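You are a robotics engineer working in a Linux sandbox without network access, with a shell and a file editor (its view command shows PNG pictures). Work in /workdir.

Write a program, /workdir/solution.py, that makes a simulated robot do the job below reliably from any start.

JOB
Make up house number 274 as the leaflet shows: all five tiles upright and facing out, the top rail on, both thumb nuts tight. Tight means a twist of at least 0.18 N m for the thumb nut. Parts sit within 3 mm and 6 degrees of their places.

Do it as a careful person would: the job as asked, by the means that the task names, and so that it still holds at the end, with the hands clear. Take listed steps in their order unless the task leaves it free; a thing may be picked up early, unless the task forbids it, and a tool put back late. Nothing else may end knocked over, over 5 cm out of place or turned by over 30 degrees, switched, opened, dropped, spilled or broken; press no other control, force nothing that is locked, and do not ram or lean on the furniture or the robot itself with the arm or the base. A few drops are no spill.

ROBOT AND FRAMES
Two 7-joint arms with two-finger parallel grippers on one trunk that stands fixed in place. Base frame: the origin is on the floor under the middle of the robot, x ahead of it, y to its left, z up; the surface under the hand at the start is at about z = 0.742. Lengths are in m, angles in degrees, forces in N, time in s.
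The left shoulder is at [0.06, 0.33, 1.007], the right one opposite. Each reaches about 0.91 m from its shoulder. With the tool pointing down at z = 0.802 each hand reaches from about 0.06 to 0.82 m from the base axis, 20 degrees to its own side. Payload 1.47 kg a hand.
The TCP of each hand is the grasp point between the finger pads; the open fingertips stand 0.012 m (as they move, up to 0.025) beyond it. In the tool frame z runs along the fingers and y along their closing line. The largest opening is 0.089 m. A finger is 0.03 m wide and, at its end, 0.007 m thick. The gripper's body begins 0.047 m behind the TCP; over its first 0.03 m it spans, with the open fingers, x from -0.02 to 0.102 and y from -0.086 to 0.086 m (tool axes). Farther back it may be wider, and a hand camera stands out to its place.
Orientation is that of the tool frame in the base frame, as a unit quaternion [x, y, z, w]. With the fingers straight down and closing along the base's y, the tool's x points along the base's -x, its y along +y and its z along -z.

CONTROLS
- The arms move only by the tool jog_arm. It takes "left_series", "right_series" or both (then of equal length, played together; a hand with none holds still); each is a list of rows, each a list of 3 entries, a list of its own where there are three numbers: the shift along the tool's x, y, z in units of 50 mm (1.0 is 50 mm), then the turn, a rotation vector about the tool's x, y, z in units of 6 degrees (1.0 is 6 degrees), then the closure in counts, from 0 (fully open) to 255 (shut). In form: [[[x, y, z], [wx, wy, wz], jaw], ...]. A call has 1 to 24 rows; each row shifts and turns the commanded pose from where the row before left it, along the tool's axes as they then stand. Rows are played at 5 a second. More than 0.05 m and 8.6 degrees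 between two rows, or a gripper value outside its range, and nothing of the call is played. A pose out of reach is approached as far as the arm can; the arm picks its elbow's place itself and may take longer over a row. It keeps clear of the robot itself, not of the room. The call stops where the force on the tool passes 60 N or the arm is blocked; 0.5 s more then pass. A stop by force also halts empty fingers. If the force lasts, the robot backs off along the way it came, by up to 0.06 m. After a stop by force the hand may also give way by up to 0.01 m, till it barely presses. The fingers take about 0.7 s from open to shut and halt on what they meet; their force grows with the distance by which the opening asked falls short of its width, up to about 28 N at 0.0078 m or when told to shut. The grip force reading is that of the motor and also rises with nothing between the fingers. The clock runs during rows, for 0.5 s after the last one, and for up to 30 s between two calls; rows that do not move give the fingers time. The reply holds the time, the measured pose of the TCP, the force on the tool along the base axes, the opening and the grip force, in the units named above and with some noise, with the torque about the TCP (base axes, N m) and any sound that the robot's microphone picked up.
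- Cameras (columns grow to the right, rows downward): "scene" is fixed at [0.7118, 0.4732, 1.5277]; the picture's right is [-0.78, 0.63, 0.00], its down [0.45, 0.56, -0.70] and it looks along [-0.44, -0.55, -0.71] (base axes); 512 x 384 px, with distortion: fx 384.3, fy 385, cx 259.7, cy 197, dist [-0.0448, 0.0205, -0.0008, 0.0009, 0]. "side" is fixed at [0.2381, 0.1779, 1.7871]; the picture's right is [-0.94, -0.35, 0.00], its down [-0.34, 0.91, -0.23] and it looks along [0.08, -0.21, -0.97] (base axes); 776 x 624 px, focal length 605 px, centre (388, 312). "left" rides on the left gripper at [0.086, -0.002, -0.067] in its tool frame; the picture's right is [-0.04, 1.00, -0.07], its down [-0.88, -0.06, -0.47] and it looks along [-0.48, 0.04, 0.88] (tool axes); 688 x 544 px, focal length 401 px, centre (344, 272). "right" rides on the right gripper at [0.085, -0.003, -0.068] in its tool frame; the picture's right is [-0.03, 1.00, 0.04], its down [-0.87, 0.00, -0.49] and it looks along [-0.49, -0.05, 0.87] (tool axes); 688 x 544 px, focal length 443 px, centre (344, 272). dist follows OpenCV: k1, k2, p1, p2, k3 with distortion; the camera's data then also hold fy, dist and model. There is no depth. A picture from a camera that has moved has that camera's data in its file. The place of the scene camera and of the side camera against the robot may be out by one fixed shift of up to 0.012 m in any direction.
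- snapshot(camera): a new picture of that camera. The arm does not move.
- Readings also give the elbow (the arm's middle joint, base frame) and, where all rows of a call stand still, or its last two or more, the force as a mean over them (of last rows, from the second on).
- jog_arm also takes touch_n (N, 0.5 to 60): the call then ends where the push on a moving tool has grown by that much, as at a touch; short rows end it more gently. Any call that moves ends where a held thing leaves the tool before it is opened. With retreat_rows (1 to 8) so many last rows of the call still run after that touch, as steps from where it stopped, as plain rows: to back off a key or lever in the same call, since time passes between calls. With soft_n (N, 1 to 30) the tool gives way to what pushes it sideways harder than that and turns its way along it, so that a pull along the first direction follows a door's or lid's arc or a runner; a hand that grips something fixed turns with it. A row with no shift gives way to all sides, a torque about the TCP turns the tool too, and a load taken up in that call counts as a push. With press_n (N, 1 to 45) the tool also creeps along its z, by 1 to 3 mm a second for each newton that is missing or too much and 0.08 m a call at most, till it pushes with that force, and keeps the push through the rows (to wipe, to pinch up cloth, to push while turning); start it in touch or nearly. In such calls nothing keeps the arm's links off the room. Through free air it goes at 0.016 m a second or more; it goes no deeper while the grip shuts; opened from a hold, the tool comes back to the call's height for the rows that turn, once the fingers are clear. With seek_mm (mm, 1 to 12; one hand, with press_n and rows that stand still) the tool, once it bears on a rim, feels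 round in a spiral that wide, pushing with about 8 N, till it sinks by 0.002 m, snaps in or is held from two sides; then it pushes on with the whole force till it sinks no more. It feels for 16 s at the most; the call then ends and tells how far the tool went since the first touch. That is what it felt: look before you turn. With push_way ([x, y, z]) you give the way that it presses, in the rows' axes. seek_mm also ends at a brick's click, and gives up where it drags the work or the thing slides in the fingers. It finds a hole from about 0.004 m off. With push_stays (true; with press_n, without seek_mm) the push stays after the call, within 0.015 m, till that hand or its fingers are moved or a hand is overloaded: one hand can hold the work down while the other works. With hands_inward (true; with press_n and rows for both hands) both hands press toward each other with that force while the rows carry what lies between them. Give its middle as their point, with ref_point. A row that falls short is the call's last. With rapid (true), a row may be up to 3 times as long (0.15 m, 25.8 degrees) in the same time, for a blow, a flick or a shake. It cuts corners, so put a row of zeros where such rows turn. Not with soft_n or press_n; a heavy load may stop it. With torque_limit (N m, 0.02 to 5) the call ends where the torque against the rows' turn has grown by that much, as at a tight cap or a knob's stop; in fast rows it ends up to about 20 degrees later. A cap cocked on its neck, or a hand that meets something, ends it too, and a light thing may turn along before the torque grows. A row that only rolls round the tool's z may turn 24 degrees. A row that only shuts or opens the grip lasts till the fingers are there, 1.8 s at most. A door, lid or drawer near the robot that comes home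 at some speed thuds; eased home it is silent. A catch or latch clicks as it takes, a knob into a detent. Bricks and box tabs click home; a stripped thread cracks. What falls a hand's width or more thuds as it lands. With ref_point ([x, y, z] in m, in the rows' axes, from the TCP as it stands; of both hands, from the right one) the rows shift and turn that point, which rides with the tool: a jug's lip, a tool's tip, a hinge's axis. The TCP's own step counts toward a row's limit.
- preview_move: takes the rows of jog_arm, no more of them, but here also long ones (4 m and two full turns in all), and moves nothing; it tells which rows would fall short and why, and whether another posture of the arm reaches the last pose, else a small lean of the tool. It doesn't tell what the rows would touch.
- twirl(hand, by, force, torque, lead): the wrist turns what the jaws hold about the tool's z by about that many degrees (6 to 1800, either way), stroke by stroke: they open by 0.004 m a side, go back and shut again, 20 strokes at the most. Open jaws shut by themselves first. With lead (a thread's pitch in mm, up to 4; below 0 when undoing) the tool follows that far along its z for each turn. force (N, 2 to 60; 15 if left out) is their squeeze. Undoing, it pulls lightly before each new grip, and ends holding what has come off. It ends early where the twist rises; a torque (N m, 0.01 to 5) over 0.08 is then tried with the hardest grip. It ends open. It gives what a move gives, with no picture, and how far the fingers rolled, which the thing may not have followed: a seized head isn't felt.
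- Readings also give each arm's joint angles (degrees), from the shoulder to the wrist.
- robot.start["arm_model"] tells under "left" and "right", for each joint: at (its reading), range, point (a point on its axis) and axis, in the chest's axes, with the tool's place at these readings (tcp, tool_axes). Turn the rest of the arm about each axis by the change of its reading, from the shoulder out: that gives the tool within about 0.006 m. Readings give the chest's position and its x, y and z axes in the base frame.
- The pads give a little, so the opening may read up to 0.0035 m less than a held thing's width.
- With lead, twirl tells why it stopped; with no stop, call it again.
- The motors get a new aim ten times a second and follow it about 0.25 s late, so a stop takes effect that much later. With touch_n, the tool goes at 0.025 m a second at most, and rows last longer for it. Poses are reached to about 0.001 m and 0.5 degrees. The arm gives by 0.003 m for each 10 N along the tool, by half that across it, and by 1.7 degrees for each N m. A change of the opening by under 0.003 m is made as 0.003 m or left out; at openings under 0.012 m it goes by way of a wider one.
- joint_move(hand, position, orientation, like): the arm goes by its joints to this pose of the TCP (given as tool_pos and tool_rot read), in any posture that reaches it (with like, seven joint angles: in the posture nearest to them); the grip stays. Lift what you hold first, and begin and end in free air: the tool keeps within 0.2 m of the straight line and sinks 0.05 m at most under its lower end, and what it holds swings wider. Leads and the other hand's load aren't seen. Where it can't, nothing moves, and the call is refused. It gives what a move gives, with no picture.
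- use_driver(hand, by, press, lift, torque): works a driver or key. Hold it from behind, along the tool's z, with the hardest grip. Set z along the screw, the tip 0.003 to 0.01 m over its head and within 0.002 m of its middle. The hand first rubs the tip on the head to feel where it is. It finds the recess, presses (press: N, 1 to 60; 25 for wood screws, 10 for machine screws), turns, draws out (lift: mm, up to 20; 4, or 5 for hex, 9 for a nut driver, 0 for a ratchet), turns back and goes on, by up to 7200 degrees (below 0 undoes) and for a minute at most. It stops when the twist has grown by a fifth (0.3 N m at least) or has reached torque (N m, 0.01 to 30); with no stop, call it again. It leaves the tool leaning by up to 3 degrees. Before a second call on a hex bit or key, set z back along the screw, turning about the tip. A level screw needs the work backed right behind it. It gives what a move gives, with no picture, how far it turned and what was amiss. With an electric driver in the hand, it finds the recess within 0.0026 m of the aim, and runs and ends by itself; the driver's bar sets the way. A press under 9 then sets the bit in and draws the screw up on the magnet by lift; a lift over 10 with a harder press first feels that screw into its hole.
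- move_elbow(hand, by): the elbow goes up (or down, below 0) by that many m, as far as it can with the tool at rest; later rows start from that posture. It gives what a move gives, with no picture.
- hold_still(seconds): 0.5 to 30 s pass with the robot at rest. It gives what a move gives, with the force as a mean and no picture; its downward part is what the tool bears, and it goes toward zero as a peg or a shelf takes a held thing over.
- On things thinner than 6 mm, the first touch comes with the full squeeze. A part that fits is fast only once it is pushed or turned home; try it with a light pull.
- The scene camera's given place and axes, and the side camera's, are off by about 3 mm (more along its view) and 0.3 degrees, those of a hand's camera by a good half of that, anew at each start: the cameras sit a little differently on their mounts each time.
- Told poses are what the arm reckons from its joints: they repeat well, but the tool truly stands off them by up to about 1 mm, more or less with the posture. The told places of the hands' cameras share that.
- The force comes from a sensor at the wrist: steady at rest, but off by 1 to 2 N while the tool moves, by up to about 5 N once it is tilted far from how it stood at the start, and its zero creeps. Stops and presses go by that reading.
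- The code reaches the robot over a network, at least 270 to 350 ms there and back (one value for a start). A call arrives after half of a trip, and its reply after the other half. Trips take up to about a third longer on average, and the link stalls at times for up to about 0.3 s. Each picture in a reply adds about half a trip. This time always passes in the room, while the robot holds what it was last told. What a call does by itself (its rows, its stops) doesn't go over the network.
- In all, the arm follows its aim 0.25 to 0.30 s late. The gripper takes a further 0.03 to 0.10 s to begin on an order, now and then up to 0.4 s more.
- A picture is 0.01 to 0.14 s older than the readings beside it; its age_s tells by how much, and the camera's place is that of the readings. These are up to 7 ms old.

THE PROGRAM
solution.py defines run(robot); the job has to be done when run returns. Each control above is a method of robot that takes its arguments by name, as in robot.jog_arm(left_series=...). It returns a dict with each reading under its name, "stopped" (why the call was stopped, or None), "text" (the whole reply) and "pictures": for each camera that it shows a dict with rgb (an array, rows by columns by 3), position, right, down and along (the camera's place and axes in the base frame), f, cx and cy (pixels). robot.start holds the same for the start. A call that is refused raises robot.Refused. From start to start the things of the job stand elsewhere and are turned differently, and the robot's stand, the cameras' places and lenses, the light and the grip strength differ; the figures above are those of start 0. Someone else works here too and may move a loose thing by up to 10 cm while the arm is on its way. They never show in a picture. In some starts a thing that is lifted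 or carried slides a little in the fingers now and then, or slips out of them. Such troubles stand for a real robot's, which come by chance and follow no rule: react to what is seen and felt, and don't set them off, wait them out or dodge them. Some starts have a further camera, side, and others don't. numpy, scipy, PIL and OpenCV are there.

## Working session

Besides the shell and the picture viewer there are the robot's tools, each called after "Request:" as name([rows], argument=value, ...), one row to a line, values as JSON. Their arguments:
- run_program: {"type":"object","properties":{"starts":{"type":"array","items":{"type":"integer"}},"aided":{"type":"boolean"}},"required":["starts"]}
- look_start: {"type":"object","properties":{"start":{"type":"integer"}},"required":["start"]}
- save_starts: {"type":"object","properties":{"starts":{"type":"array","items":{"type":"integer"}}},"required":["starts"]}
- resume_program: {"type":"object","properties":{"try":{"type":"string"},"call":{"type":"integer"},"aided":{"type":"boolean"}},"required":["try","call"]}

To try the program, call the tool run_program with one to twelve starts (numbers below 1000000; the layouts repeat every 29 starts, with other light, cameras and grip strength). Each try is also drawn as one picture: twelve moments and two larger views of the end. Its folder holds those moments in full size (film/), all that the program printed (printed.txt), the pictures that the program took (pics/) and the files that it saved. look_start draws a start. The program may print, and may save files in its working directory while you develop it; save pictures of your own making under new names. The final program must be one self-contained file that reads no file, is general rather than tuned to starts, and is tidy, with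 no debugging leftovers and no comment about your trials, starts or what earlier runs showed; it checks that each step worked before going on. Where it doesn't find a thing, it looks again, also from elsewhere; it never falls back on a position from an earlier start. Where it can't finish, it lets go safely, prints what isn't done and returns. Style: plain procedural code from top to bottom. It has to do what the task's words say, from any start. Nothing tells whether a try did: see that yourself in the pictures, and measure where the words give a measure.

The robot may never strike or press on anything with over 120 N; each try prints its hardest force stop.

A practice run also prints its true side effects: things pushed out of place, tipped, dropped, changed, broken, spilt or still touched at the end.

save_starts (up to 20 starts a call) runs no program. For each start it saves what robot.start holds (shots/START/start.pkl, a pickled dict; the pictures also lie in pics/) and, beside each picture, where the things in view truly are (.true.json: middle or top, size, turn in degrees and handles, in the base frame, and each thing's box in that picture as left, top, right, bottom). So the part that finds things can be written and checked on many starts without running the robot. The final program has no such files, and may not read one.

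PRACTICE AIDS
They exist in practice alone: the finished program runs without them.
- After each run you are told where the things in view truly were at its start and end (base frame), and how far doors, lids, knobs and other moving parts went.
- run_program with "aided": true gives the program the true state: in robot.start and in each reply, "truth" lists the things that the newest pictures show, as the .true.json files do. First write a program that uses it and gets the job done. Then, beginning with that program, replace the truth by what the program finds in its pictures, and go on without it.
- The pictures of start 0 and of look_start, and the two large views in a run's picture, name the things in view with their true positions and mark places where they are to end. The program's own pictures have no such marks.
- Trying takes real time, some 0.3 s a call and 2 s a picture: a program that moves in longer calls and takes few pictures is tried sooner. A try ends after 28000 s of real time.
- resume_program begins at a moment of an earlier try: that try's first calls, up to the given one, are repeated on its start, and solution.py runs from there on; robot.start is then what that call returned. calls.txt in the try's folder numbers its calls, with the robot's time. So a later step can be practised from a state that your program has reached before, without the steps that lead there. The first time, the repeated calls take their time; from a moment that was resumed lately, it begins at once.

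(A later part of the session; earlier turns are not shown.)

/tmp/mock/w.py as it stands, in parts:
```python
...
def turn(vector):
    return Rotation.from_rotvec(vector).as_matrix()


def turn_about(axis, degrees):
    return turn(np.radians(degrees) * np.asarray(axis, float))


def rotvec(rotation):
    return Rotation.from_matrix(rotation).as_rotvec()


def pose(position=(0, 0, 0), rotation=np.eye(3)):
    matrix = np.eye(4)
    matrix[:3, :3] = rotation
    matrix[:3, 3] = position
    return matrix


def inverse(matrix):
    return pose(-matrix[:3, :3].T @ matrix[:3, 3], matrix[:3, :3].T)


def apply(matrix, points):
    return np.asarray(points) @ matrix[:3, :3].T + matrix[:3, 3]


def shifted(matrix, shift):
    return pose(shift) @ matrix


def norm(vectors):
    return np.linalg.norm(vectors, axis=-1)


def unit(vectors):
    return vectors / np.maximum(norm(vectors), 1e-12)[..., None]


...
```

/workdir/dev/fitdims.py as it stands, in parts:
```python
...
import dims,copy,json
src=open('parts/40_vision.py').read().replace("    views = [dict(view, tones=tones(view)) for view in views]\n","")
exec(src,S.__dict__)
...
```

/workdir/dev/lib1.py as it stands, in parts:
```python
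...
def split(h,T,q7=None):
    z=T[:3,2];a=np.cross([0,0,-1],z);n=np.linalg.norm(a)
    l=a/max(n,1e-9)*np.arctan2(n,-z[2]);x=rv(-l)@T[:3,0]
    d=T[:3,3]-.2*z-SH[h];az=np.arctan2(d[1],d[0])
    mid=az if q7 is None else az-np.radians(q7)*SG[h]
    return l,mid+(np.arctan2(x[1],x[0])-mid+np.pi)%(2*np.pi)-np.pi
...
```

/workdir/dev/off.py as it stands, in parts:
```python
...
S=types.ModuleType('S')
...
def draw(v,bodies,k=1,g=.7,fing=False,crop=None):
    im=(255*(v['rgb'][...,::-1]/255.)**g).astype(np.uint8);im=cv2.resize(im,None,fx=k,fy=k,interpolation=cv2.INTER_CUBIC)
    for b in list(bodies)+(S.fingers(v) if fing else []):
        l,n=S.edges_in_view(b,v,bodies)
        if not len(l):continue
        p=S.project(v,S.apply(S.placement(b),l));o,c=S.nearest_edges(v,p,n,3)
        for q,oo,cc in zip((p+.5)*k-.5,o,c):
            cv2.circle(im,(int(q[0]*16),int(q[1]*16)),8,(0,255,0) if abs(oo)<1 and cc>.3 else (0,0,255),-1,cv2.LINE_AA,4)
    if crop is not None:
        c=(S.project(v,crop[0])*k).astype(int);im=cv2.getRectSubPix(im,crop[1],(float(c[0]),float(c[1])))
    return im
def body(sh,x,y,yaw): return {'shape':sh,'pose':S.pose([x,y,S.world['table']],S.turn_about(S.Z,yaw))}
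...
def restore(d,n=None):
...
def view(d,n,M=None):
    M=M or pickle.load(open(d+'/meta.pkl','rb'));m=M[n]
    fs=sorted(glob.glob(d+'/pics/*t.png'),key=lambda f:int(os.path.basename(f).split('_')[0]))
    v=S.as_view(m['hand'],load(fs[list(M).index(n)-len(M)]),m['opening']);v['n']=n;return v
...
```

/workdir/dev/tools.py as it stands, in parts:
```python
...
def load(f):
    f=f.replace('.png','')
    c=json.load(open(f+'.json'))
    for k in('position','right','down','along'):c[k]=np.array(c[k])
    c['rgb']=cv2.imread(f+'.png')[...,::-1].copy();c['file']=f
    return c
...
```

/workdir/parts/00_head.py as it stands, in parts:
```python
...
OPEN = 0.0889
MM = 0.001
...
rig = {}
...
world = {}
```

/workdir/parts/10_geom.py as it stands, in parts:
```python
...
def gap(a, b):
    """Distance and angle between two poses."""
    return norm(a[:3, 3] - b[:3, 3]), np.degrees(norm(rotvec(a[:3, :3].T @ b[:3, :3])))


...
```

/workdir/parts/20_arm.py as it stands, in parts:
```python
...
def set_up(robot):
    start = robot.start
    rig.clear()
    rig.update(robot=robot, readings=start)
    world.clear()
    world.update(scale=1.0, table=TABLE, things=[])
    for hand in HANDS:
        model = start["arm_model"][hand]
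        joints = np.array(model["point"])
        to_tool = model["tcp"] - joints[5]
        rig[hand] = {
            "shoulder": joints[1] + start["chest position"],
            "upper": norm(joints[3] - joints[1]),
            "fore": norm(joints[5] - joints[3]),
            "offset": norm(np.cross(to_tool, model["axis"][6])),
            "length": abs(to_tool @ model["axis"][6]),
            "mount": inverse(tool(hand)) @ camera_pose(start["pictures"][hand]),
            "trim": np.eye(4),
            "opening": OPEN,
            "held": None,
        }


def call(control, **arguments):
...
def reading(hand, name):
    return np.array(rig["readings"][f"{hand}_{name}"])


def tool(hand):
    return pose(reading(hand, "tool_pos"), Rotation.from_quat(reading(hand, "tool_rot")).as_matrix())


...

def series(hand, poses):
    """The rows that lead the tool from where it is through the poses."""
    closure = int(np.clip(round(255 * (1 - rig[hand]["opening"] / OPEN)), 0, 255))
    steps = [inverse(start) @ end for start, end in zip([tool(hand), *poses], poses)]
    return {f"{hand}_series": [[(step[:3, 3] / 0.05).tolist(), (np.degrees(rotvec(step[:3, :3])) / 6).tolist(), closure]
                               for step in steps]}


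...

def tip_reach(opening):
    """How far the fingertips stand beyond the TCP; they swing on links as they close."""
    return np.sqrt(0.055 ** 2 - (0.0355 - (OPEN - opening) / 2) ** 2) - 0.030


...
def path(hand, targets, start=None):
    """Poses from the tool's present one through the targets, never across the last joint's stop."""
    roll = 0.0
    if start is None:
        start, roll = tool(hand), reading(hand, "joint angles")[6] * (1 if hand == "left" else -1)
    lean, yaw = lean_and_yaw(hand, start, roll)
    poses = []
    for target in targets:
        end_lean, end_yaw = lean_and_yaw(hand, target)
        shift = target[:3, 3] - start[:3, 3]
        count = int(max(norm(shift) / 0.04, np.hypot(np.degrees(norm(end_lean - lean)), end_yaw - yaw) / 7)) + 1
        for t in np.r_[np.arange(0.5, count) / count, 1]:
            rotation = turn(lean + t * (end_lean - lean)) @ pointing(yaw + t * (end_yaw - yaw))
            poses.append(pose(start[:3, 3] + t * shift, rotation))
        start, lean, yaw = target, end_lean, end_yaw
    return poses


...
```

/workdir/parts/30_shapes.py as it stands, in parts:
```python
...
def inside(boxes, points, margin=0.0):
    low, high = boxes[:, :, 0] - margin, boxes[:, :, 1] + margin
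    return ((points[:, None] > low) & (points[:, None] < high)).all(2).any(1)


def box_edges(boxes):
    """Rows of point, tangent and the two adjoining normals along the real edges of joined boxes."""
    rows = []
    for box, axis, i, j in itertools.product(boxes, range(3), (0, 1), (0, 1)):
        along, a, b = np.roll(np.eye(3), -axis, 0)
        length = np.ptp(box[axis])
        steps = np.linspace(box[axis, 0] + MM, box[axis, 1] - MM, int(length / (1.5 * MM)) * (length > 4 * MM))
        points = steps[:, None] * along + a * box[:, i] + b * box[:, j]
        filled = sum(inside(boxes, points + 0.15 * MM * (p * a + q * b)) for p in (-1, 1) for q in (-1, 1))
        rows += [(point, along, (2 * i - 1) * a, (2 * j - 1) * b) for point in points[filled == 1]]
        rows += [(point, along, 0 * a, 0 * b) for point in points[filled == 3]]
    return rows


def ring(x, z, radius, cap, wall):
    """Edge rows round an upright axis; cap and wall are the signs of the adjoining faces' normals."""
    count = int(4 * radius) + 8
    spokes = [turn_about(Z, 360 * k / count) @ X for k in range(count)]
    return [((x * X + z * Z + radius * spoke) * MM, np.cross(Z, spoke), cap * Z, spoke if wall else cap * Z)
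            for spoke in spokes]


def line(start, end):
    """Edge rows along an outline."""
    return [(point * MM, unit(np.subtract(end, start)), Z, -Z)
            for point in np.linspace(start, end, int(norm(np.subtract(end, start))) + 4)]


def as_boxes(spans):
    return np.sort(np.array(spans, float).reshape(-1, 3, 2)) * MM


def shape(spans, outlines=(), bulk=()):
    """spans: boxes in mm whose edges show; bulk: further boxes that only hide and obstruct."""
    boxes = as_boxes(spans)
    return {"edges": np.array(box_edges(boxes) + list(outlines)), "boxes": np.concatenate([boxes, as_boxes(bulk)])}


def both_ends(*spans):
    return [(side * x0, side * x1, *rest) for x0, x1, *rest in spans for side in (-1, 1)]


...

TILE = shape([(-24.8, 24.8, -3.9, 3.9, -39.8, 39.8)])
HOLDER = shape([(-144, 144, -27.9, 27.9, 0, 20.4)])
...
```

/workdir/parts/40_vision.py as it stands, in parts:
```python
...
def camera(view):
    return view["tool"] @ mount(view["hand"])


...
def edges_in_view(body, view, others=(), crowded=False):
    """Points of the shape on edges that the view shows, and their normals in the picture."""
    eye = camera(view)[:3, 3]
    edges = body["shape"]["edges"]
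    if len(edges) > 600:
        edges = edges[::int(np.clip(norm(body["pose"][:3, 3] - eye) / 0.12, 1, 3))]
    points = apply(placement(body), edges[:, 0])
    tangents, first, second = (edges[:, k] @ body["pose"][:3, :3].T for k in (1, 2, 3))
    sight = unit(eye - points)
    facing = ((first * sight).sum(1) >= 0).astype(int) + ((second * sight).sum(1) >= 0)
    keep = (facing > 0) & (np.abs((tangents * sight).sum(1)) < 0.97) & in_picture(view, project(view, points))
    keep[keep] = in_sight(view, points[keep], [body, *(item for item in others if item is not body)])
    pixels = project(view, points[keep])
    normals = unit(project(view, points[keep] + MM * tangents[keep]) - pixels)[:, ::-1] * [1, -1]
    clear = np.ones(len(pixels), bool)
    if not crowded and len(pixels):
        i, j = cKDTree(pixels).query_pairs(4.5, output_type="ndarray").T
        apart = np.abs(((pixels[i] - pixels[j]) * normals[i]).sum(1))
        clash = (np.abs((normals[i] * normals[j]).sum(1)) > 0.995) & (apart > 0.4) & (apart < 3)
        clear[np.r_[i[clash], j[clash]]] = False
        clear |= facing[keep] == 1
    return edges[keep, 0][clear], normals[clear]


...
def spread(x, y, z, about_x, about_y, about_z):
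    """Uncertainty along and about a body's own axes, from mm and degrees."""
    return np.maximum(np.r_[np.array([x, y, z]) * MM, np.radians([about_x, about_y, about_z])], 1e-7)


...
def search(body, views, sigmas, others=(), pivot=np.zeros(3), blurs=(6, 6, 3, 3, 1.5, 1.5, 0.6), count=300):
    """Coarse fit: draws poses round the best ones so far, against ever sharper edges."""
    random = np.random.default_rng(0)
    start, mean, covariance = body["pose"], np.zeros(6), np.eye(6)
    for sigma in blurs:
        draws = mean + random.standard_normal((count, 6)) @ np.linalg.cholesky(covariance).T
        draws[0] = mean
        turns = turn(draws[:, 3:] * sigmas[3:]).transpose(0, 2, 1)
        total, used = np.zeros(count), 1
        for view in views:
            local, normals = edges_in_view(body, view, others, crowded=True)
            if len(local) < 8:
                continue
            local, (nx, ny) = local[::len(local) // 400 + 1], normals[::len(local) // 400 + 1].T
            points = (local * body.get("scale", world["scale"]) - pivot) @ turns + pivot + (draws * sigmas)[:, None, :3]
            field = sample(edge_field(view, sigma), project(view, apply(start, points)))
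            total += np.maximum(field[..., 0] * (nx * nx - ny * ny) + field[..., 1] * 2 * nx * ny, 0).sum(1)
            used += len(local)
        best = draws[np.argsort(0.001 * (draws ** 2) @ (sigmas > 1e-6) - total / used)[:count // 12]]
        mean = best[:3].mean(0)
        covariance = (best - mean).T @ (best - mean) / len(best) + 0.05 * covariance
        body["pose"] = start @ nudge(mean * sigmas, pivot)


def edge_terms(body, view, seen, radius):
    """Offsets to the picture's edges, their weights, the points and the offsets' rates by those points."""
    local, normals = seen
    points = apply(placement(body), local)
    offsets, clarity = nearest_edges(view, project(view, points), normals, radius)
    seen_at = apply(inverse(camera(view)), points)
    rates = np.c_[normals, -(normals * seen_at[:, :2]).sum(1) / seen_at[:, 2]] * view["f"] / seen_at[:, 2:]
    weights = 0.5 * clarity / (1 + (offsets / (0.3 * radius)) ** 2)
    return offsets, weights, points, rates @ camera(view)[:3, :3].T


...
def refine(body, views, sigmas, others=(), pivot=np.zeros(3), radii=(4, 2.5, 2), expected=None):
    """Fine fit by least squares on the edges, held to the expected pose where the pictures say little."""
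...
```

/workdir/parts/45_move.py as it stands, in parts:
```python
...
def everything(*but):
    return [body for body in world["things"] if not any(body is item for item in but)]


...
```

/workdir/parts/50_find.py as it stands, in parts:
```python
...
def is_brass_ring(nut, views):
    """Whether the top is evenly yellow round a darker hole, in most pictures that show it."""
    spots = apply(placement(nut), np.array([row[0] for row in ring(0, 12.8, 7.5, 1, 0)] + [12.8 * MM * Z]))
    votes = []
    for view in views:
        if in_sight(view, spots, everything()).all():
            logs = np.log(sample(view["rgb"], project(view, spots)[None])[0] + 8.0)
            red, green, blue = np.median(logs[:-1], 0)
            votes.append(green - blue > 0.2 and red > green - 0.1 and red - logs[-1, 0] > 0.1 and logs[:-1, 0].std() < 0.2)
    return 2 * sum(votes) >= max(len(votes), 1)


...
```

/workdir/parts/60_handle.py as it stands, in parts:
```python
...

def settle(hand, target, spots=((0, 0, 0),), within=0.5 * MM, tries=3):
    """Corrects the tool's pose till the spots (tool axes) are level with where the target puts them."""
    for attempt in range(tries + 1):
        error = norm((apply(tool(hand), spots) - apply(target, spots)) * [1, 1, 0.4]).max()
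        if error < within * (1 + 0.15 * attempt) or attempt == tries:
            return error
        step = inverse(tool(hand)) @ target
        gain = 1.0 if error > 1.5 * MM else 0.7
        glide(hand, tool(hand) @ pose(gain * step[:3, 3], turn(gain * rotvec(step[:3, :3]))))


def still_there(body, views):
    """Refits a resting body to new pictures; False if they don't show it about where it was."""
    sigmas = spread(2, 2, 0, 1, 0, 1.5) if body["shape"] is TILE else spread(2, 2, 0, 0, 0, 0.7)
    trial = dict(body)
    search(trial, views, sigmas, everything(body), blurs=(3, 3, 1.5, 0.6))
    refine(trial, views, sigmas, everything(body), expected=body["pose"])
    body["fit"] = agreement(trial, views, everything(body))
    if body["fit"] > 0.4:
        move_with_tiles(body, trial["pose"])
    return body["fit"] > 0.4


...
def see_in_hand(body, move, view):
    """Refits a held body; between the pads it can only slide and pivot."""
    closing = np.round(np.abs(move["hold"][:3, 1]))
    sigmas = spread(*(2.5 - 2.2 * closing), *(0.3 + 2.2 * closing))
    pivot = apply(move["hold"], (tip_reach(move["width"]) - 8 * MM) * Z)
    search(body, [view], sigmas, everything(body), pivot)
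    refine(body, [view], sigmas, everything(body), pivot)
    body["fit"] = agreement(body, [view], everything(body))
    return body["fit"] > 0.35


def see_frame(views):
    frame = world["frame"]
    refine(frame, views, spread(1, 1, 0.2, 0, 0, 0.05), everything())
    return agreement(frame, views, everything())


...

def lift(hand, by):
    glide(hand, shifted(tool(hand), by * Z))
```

```bash
cd /workdir
python3 - <<'E'
s=open('parts/30_shapes.py').read()
a=s.index("def box_edges");b=s.index("def both_ends")
s=s[:a]+'''def box_edges(boxes):
    """The real edges of joined boxes, each as rows of point, tangent and the two adjoining normals."""
    edges = []
    for box, axis, i, j in itertools.product(boxes, range(3), (0, 1), (0, 1)):
        along, a, b = np.roll(np.eye(3), -axis, 0)
        length = np.ptp(box[axis])
        steps = np.linspace(box[axis, 0] + MM, box[axis, 1] - MM, int(length / (1.5 * MM)) * (length > 4 * MM))
        points = steps[:, None] * along + a * box[:, i] + b * box[:, j]
        filled = sum(inside(boxes, points + 0.15 * MM * (p * a + q * b)) for p in (-1, 1) for q in (-1, 1))
        edges.append([(point, along, (2 * i - 1) * a, (2 * j - 1) * b) for point in points[filled == 1]])
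        edges.append([(point, along, 0 * a, 0 * b) for point in points[filled == 3]])
    return edges


def spokes(count):
    return np.array([turn_about(Z, 360 * k / count) @ X for k in range(count)])


def ring(x, z, radius, cap, wall):
    """Four arcs round an upright axis; cap and wall are the signs of the adjoining faces' normals."""
    return [[((x * X + z * Z + radius * spoke) * MM, np.cross(Z, spoke), cap * Z, spoke if wall else cap * Z)
             for spoke in arc] for arc in np.split(spokes(4 * int(radius) + 8), 4)]


def line(start, end):
    """An edge that shows from every side."""
    return [[(point * MM, unit(np.subtract(end, start)), Z, -Z)
             for point in np.linspace(start, end, int(norm(np.subtract(end, start))) + 4)]]


def as_boxes(spans):
    return np.sort(np.array(spans, float).reshape(-1, 3, 2)) * MM


def shape(spans, outlines=(), bulk=()):
    """spans: boxes in mm whose edges show; bulk: further boxes that only hide and obstruct."""
    boxes = as_boxes(spans)
    edges = box_edges(boxes) + list(outlines)
    return {"edges": np.array([row for edge in edges for row in edge]),
            "numbers": np.array([number for number, edge in enumerate(edges) for _ in edge]),
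            "boxes": np.concatenate([boxes, as_boxes(bulk)])}


'''+s[b:]
s=s.replace("(-24.8, 24.8, -3.9, 3.9, -39.8, 39.8)","(-24.85, 24.85, -4, 4, -39.85, 39.85)")
open('parts/30_shapes.py','w').write(s)

s=open('parts/40_vision.py').read()
s=s.replace('''    """Points of the shape on edges that the view shows, and their normals in the picture."""
    eye = camera(view)[:3, 3]
    edges = body["shape"]["edges"]
    if len(edges) > 600:
        edges = edges[::int(np.clip(norm(body["pose"][:3, 3] - eye) / 0.12, 1, 3))]
''','''    """Points of the shape on edges that the view shows, their normals in the picture and their edges' numbers."""
    eye = camera(view)[:3, 3]
    skip = int(np.clip(norm(body["pose"][:3, 3] - eye) / 0.12, 1, 3)) if len(body["shape"]["edges"]) > 600 else 1
    edges, numbers = body["shape"]["edges"][::skip], body["shape"]["numbers"][::skip]
''')
s=s.replace("    return edges[keep, 0][clear], normals[clear]\n","    return edges[keep, 0][clear], normals[clear], numbers[keep][clear]\n")
s=s.replace("local, normals = edges_in_view","local, normals, _ = edges_in_view")
s=s.replace('''    """Offsets to the picture's edges, their weights, the points and the offsets' rates by those points."""
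    local, normals = seen
''','''    """Offsets to the picture's edges, their weights, the points and the offsets' rates by those points.

    The points of one edge share its error in the model, so a long edge counts little more than a short one.
    """
    local, normals, numbers = seen
''')
s=s.replace('''    weights = 0.5 * clarity / (1 + (offsets / (0.3 * radius)) ** 2)
''','''    shared = 0.15 ** 2 + (0.12 * MM * view["f"] / seen_at[:, 2]) ** 2
    weights = clarity / (1 + offsets ** 2 / (shared + (0.3 * radius) ** 2))
    weights /= 0.6 + shared * np.bincount(numbers, weights)[numbers]
''')
open('parts/40_vision.py','w').write(s)

s=open('parts/50_find.py').read()
s=s.replace("np.array([row[0] for row in ring(0, 12.8, 7.5, 1, 0)] + [12.8 * MM * Z])","(np.vstack([7.5 * spokes(24), 0 * Z]) + 12.8 * Z) * MM")
open('parts/50_find.py','w').write(s)

s=open('parts/20_arm.py').read()
s=s.replace('''            "opening": OPEN,
''','''            "aim": tool(hand),
            "opening": OPEN,
''')
a=s.index("def series(");b=s.index("def tip_reach")
s=s[:a]+'''def aim(hand):
    """The commanded pose: rows go on from it, and the tool stands within a millimetre of it."""
    if np.any(np.greater(gap(rig[hand]["aim"], tool(hand)), (1.3 * MM, 0.6))):
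        rig[hand]["aim"] = tool(hand)
    return rig[hand]["aim"]


def series(hand, poses):
    """The rows that lead the tool through the poses."""
    closure = int(np.clip(round(255 * (1 - rig[hand]["opening"] / OPEN)), 0, 255))
    steps = [inverse(start) @ end for start, end in zip([aim(hand), *poses], poses)]
    return {f"{hand}_series": [[(step[:3, 3] / 0.05).tolist(), (np.degrees(rotvec(step[:3, :3])) / 6).tolist(), closure]
                               for step in steps]}


def follow(hand, poses, **options):
    """Leads the tool through the poses; returns why it was stopped, or None."""
    for first in range(0, len(poses), 24):
        part = poses[first:first + 24]
        if np.any(np.greater(gap(aim(hand), part[0]), (0.0495, 8.5))):
            return "the arm fell short"
        stopped = call("jog_arm", **series(hand, part), **options)["stopped"]
        rig[hand]["aim"] = tool(hand) if stopped else part[-1]
        if stopped:
            return stopped
    return None


def glide(hand, target, stride=0.02, **options):
    """A short straight move."""
    start = aim(hand)
    step = inverse(start) @ target
    count = int(max(np.divide(gap(start, target), (stride, 6)))) + 1
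    return follow(hand, [start @ pose(t * step[:3, 3], turn(t * rotvec(step[:3, :3])))
                         for t in np.arange(1, count + 1) / count], **options)


def lift(hand, by, stride=0.02):
    return glide(hand, shifted(aim(hand), by * Z), stride)


def settle(hand, target, spot=np.zeros(3)):
    """Goes the last millimetres to the target, so that above all the spot (tool axes) is in its place."""
    if gap(tool(hand), target)[1] > 0.4:
        glide(hand, target, 0.008)
    shift = apply(target, spot) - apply(tool(hand), spot)
    if norm(shift * [1, 1, 0.5]) > 0.4 * MM:
        glide(hand, pose(tool(hand)[:3, 3] + shift, aim(hand)[:3, :3]), 0.008)


def set_jaws(hand, opening):
    rig[hand]["opening"] = min(opening, OPEN)
    follow(hand, [aim(hand)] * 2)


'''+s[b:]
s=s.replace('start, roll = tool(hand), reading(','start, roll = aim(hand), reading(')
open('parts/20_arm.py','w').write(s)
s=open('dev/off.py').read().replace("l,n=S.edges_in_view","l,n,_=S.edges_in_view")
open('dev/off.py','w').write(s)
s=open('parts/60_handle.py').read()
a=s.index("def settle(");b=s.index("def still_there")
s=s[:a]+s[b:]
s=s[:s.index("def lift(")]
s=s.replace('''    search(body, [view], sigmas, everything(body), pivot)
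    refine(body, [view], sigmas, everything(body), pivot)
''','''    expected = body["pose"]
    search(body, [view], sigmas, everything(body), pivot)
    refine(body, [view], sigmas / 3, everything(body), pivot, (6, 4, 3), expected)
''').replace("spread(2, 2, 0, 1, 0, 1.5)","spread(2, 2, 0.5, 1, 0, 1.5)").replace("spread(2, 2, 0, 0, 0, 0.7)","spread(2, 2, 0.4, 0, 0, 0.7)").replace('expected=body["pose"])','radii=(6, 4, 3), expected=body["pose"])')
open('parts/60_handle.py','w').write(s)
E
cat > dev/t9.py <<'E'
from off import *
d=glob.glob('runs/012*')[0];M=pickle.load(open(d+'/meta.pkl','rb'));ks=list(M)
np.set_printoptions(precision=2)
def rel(v,b):
    r=S.inverse(v['tool'])@b['pose'];return np.r_[S.apply(r,[0,0,-.041])*1000,np.degrees(np.arctan2(r[0,2],-r[2,2])),np.degrees(r[1,2])]
for i,n in enumerate(ks):
    m=M[n];h=m['hand'];k=m['held'][h]
    if k is None or m['things'][k]['shape']!='TILE':continue
    if M[ks[i-1]]['held'][h] is None:
        v=restore(d,ks[i-3]);b=S.world['things'][k]
        for j in (3,2,1):
            v=view(d,ks[i-j]);S.still_there(b,[v]);print('  ',b['pose'][:3,3]*1000,end='')
        hold=S.inverse(b['pose'])@v['tool'];print('\ngrasp',rel(v,b));F=S.world['frame']['pose'] if n<50 else F
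    v=restore(d,n);b=S.world['things'][k];b['pose']=v['tool']@S.inverse(hold);S.world['frame']['pose']=F
    S.see_in_hand(b,dict(hold=hold,width=.008),v);a=S.see_frame([v]);print('hover',rel(v,b),round(b['fit'],2),'frame',(S.inverse(F)@S.world['frame']['pose'])[:3,3]*1000,round(a,2))
E
export OMP_NUM_THREADS=1; python3 dev/t9.py > /tmp/a.txt 2>&1 & python3 dev/t5.py 12 13 14 > /tmp/b.txt 2>&1; wait; cat /tmp/a.txt /tmp/b.txt
```

```text
   [325.07 -23.72 791.57]   [325.24 -23.58 791.42]   [325.52 -23.09 791.29]
grasp [-1.38 -0.21 87.45 -0.04  0.29]
hover [-0.78 -0.14 87.43 -0.56  0.21] 0.71 frame [-0.42  0.68  0.14] 0.65
hover [-0.73 -0.3  87.37 -0.56  0.3 ] 0.64 frame [-0.24  0.8   0.14] 0.69
   [338.82 124.3  791.64]   [338.75 123.7  791.36]   [338.5  123.22 791.02]
grasp [-0.75  0.63 88.3  -0.09 -0.23]
hover [-0.06  0.27 88.35 -0.7  -0.14] 0.62 frame [ 0.4  -0.08 -0.12] 0.64
hover [-3.94  0.2  87.08  2.05 -0.11] 0.5 frame [ 0.11  0.14 -0.13] 0.63
hover [-0.13  0.27 88.03  0.3  -0.13] 0.6 frame [ 0.18 -0.1   0.08] 0.58
hover [-4.35  0.25 89.21  2.87 -0.11] 0.51 frame [0.09 0.2  0.09] 0.6
   [346.72 198.17 791.93]   [346.45 197.71 791.62]   [346.75 198.79 792.01]
grasp [ 1.67  0.11 87.11 -0.38  0.23]
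hover [-0.46  0.17 87.52 -0.45  0.13] 0.65 frame [-0.29  0.53  0.22] 0.6
hover [-0.6   0.02 87.42  0.46  0.19] 0.63 frame [0.45 0.58 0.18] 0.64
   [ 342.03 -205.9   791.41]   [ 341.23 -206.73  791.62]   [ 342.1  -206.76  791.82]
grasp [ 0.91 -0.8  87.45 -0.01  0.01]
hover [-0.11 -0.47 88.04  0.27 -0.06] 0.67 frame [ 0.16 -0.33  0.  ] 0.65
hover [ 0.37 -0.44 87.81  0.06 -0.07] 0.64 frame [-0.5  -0.3  -0.02] 0.68
   [ 350.83 -279.12  791.54]   [ 350.67 -278.8   791.71]   [ 350.66 -278.88  791.78]
grasp [ 0.42 -0.36 87.2  -0.28 -0.11]
hover [-0.83 -0.04 88.04 -0.52 -0.17] 0.66 frame [ 0.17 -0.16 -0.05] 0.65
hover [-4.16 -0.21 86.42  1.95 -0.09] 0.52 frame [ 0.3  -0.11 -0.06] 0.67
12 True 0.81 None leaf None 0.76 1.0 H [(0.6, 0.77), (0.9, 0.75)] R [(0.5, 0.74)] N [(0.5, 0.82), (0.7, 0.75)] 21
13 True 0.8 (2.1, 0.0) leaf (100.3, 0.72) 0.72 1.08 H [(1.2, 0.77), (356.3, 0.68)] R [(2.3, 0.79)] N [(2.6, 0.78), (2.6, 0.76)] 18
14 True 0.72 (0.8, 0.0) leaf (97.9, 0.76) 0.76 0.96 H [(0.9, 0.85), (0.6, 0.72)] R [(0.8, 0.81)] N [(0.8, 0.74), (1.3, 0.68)] 19
```

```bash
cd /workdir && wc -l parts/*.py dev/* && cat parts/00_head.py parts/10_geom.py parts/20_arm.py
```

```text
   24 parts/00_head.py
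   63 parts/10_geom.py
  170 parts/20_arm.py
   88 parts/30_shapes.py
  270 parts/40_vision.py
  104 parts/45_move.py
  142 parts/50_find.py
   38 parts/55_survey.py
   74 parts/57_read.py
  156 parts/60_handle.py
   41 parts/70_job.py
    2 dev/build.sh
    0 dev/dims.json
   19 dev/dims.py
   51 dev/fitdims.py
    3 dev/l.sh
   28 dev/layouts.py
   37 dev/lib0.py
   42 dev/lib1.py
   30 dev/mock.py
   14 dev/mont.py
   46 dev/off.py
    5 dev/show.py
   12 dev/summ.py
   10 dev/t1.py
   20 dev/t2.py
    6 dev/t3.py
   15 dev/t4.py
   15 dev/t5.py
   19 dev/t6.py
    6 dev/t7.py
   26 dev/t8.py
   15 dev/t9.py
   28 dev/tools.py
   17 dev/x_1.py
   73 dev/x_log.py
   16 dev/x_q.py
    9 dev/x_read.py
   12 dev/x_survey.py
 1746 total
"""Makes up house number 274: five tiles into the frame, the top rail on, two thumb nuts tight."""
import contextlib
import itertools

import cv2
import numpy as np
from scipy.spatial import cKDTree
from scipy.spatial.transform import Rotation

NUMBER = ("sprig", "2", "7", "4", "sprig")
HANDS = ("left", "right")
X, Y, Z = np.eye(3)
DOWN = np.diag([1.0, -1.0, -1.0])
OPEN = 0.0889
MM = 0.001
TABLE = 0.742
OVERVIEW_SHIFTS = ((0, 0, 0), (-0.05, -0.09, 0.02), (-0.02, 0.09, 0))

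# The link to the robot, its newest readings and what is known about its arms and cameras.
rig = {}
# What has been found on the table.
world = {}


# ---------------------------------------------------------------- geometry

def turn(vector):
    return Rotation.from_rotvec(vector).as_matrix()


def turn_about(axis, degrees):
    return turn(np.radians(degrees) * np.asarray(axis, float))


def rotvec(rotation):
    return Rotation.from_matrix(rotation).as_rotvec()


def pose(position=(0, 0, 0), rotation=np.eye(3)):
    matrix = np.eye(4)
    matrix[:3, :3] = rotation
    matrix[:3, 3] = position
    return matrix


def inverse(matrix):
    return pose(-matrix[:3, :3].T @ matrix[:3, 3], matrix[:3, :3].T)


def apply(matrix, points):
    return np.asarray(points) @ matrix[:3, :3].T + matrix[:3, 3]


def shifted(matrix, shift):
    return pose(shift) @ matrix


def norm(vectors):
    return np.linalg.norm(vectors, axis=-1)


def unit(vectors):
    return vectors / np.maximum(norm(vectors), 1e-12)[..., None]


def heading(vector):
    return np.degrees(np.arctan2(vector[1], vector[0]))


def wrapped(degrees, period=360):
    return (degrees + period / 2) % period - period / 2


def angle_between(a, b):
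    return np.degrees(np.arctan2(norm(np.cross(a, b)), np.dot(a, b)))


def gap(a, b):
    """Distance and angle between two poses."""
    return norm(a[:3, 3] - b[:3, 3]), np.degrees(norm(rotvec(a[:3, :3].T @ b[:3, :3])))


def pointing(yaw, lean=0.0, way=0.0):
    """Fingers down, the camera toward yaw, and the fingertips leaning toward the heading way."""
    return turn_about(turn_about(Z, way) @ -Y, lean) @ turn_about(Z, yaw) @ DOWN


# ---------------------------------------------------------------- arms

def set_up(robot):
    start = robot.start
    rig.clear()
    rig.update(robot=robot, readings=start)
    world.clear()
    world.update(scale=1.0, table=TABLE, things=[])
    for hand in HANDS:
        model = start["arm_model"][hand]
        joints = np.array(model["point"])
        to_tool = model["tcp"] - joints[5]
        rig[hand] = {
            "shoulder": joints[1] + start["chest position"],
            "upper": norm(joints[3] - joints[1]),
            "fore": norm(joints[5] - joints[3]),
            "offset": norm(np.cross(to_tool, model["axis"][6])),
            "length": abs(to_tool @ model["axis"][6]),
            "mount": inverse(tool(hand)) @ camera_pose(start["pictures"][hand]),
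            "trim": np.eye(4),
            "aim": tool(hand),
            "opening": OPEN,
            "held": None,
        }


def call(control, **arguments):
    reply = getattr(rig["robot"], control)(**arguments)
    if "left_tool_pos" in reply:
        before = {hand: tool(hand) for hand in HANDS}
        rig["readings"] = reply
        for hand in HANDS:
            if rig[hand]["held"]:
                rig[hand]["held"]["pose"] = tool(hand) @ inverse(before[hand]) @ rig[hand]["held"]["pose"]
    return reply


def reading(hand, name):
    return np.array(rig["readings"][f"{hand}_{name}"])


def tool(hand):
    return pose(reading(hand, "tool_pos"), Rotation.from_quat(reading(hand, "tool_rot")).as_matrix())


def width(hand):
    return float(reading(hand, "grip_width"))


def other(hand):
    return HANDS[1 - HANDS.index(hand)]


def aim(hand):
    """The commanded pose: rows go on from it, and the tool stands within a millimetre of it."""
    if np.any(np.greater(gap(rig[hand]["aim"], tool(hand)), (1.3 * MM, 0.6))):
        rig[hand]["aim"] = tool(hand)
    return rig[hand]["aim"]


def series(hand, poses):
    """The rows that lead the tool through the poses."""
    closure = int(np.clip(round(255 * (1 - rig[hand]["opening"] / OPEN)), 0, 255))
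    steps = [inverse(start) @ end for start, end in zip([aim(hand), *poses], poses)]
    return {f"{hand}_series": [[(step[:3, 3] / 0.05).tolist(), (np.degrees(rotvec(step[:3, :3])) / 6).tolist(), closure]
                               for step in steps]}


def follow(hand, poses, **options):
    """Leads the tool through the poses; returns why it was stopped, or None."""
    for first in range(0, len(poses), 24):
        part = poses[first:first + 24]
        if np.any(np.greater(gap(aim(hand), part[0]), (0.0495, 8.5))):
            return "the arm fell short"
        stopped = call("jog_arm", **series(hand, part), **options)["stopped"]
        rig[hand]["aim"] = tool(hand) if stopped else part[-1]
        if stopped:
            return stopped
    return None


def glide(hand, target, stride=0.02, **options):
    """A short straight move."""
    start = aim(hand)
    step = inverse(start) @ target
    count = int(max(np.divide(gap(start, target), (stride, 6)))) + 1
    return follow(hand, [start @ pose(t * step[:3, 3], turn(t * rotvec(step[:3, :3])))
                         for t in np.arange(1, count + 1) / count], **options)


def lift(hand, by, stride=0.02):
    return glide(hand, shifted(aim(hand), by * Z), stride)


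def settle(hand, target, spot=np.zeros(3)):
    """Goes the last millimetres to the target, so that above all the spot (tool axes) is in its place."""
    if gap(tool(hand), target)[1] > 0.4:
        glide(hand, target, 0.008)
    shift = apply(target, spot) - apply(tool(hand), spot)
    if norm(shift * [1, 1, 0.5]) > 0.4 * MM:
        glide(hand, pose(tool(hand)[:3, 3] + shift, aim(hand)[:3, :3]), 0.008)


def set_jaws(hand, opening):
    rig[hand]["opening"] = min(opening, OPEN)
    follow(hand, [aim(hand)] * 2)


def tip_reach(opening):
    """How far the fingertips stand beyond the TCP; they swing on links as they close."""
    return np.sqrt(0.055 ** 2 - (0.0355 - (OPEN - opening) / 2) ** 2) - 0.030


def wrist(hand, target):
    """The wrist joint's place from the shoulder, with the tool at the target."""
    axis = target[:3, 2]
    root = target[:3, 3] - rig[hand]["length"] * axis - rig[hand]["shoulder"]
    return root - rig[hand]["offset"] * unit(root - axis * (root @ axis))


def slack(hand, target):
    """How much farther the arm could stretch."""
    return rig[hand]["upper"] + rig[hand]["fore"] - norm(wrist(hand, target))


def lean_and_yaw(hand, target, roll=0.0):
    """Splits an orientation; the yaw is counted so that the last joint stays within half a turn of roll."""
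    lean = unit(np.cross(-Z, target[:3, 2])) * np.radians(angle_between(-Z, target[:3, 2]))
    middle = heading(wrist(hand, target)) + roll
    return lean, middle + wrapped(heading(turn(-lean) @ target[:3, 0]) - middle)


def strain(hand, target):
    """How awkward a pose is for the arm: 0 at ease, infinite out of reach."""
    joint, spare = wrist(hand, target), slack(hand, target)
    apart = norm((target[:3, 3] - rig[other(hand)]["shoulder"])[:2])
    if spare < 0.008 or norm(joint[:2]) < 0.07 or norm(joint) < 0.15 or joint[0] < -0.02 or apart < 0.2:
        return np.inf
    roll = abs(lean_and_yaw(hand, target)[1] - heading(joint))
    excess = np.maximum([(0.07 - spare) / 0.03, (0.26 - norm(joint)) / 0.05, (roll - 100) / 35, (0.4 - apart) / 0.07], 0)
    return np.inf if roll > 155 else excess @ excess


def path(hand, targets, start=None):
    """Poses from the tool's present one through the targets, never across the last joint's stop."""
    roll = 0.0
    if start is None:
        start, roll = aim(hand), reading(hand, "joint angles")[6] * (1 if hand == "left" else -1)
    lean, yaw = lean_and_yaw(hand, start, roll)
    poses = []
    for target in targets:
        end_lean, end_yaw = lean_and_yaw(hand, target)
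        shift = target[:3, 3] - start[:3, 3]
        count = int(max(norm(shift) / 0.04, np.hypot(np.degrees(norm(end_lean - lean)), end_yaw - yaw) / 7)) + 1
        for t in np.r_[np.arange(0.5, count) / count, 1]:
            rotation = turn(lean + t * (end_lean - lean)) @ pointing(yaw + t * (end_yaw - yaw))
            poses.append(pose(start[:3, 3] + t * shift, rotation))
        start, lean, yaw = target, end_lean, end_yaw
    return poses


def raise_elbow(hand):
    """Brings the elbow back up if it has wandered to one side."""
    joint = wrist(hand, tool(hand))
    aside = (reading(hand, "elbow") - rig[hand]["shoulder"]) @ unit(np.cross(Z, joint))
    if abs(aside) > 0.09:
        with contextlib.suppress(rig["robot"].Refused):
            call("move_elbow", hand=hand, by=0.2)
```

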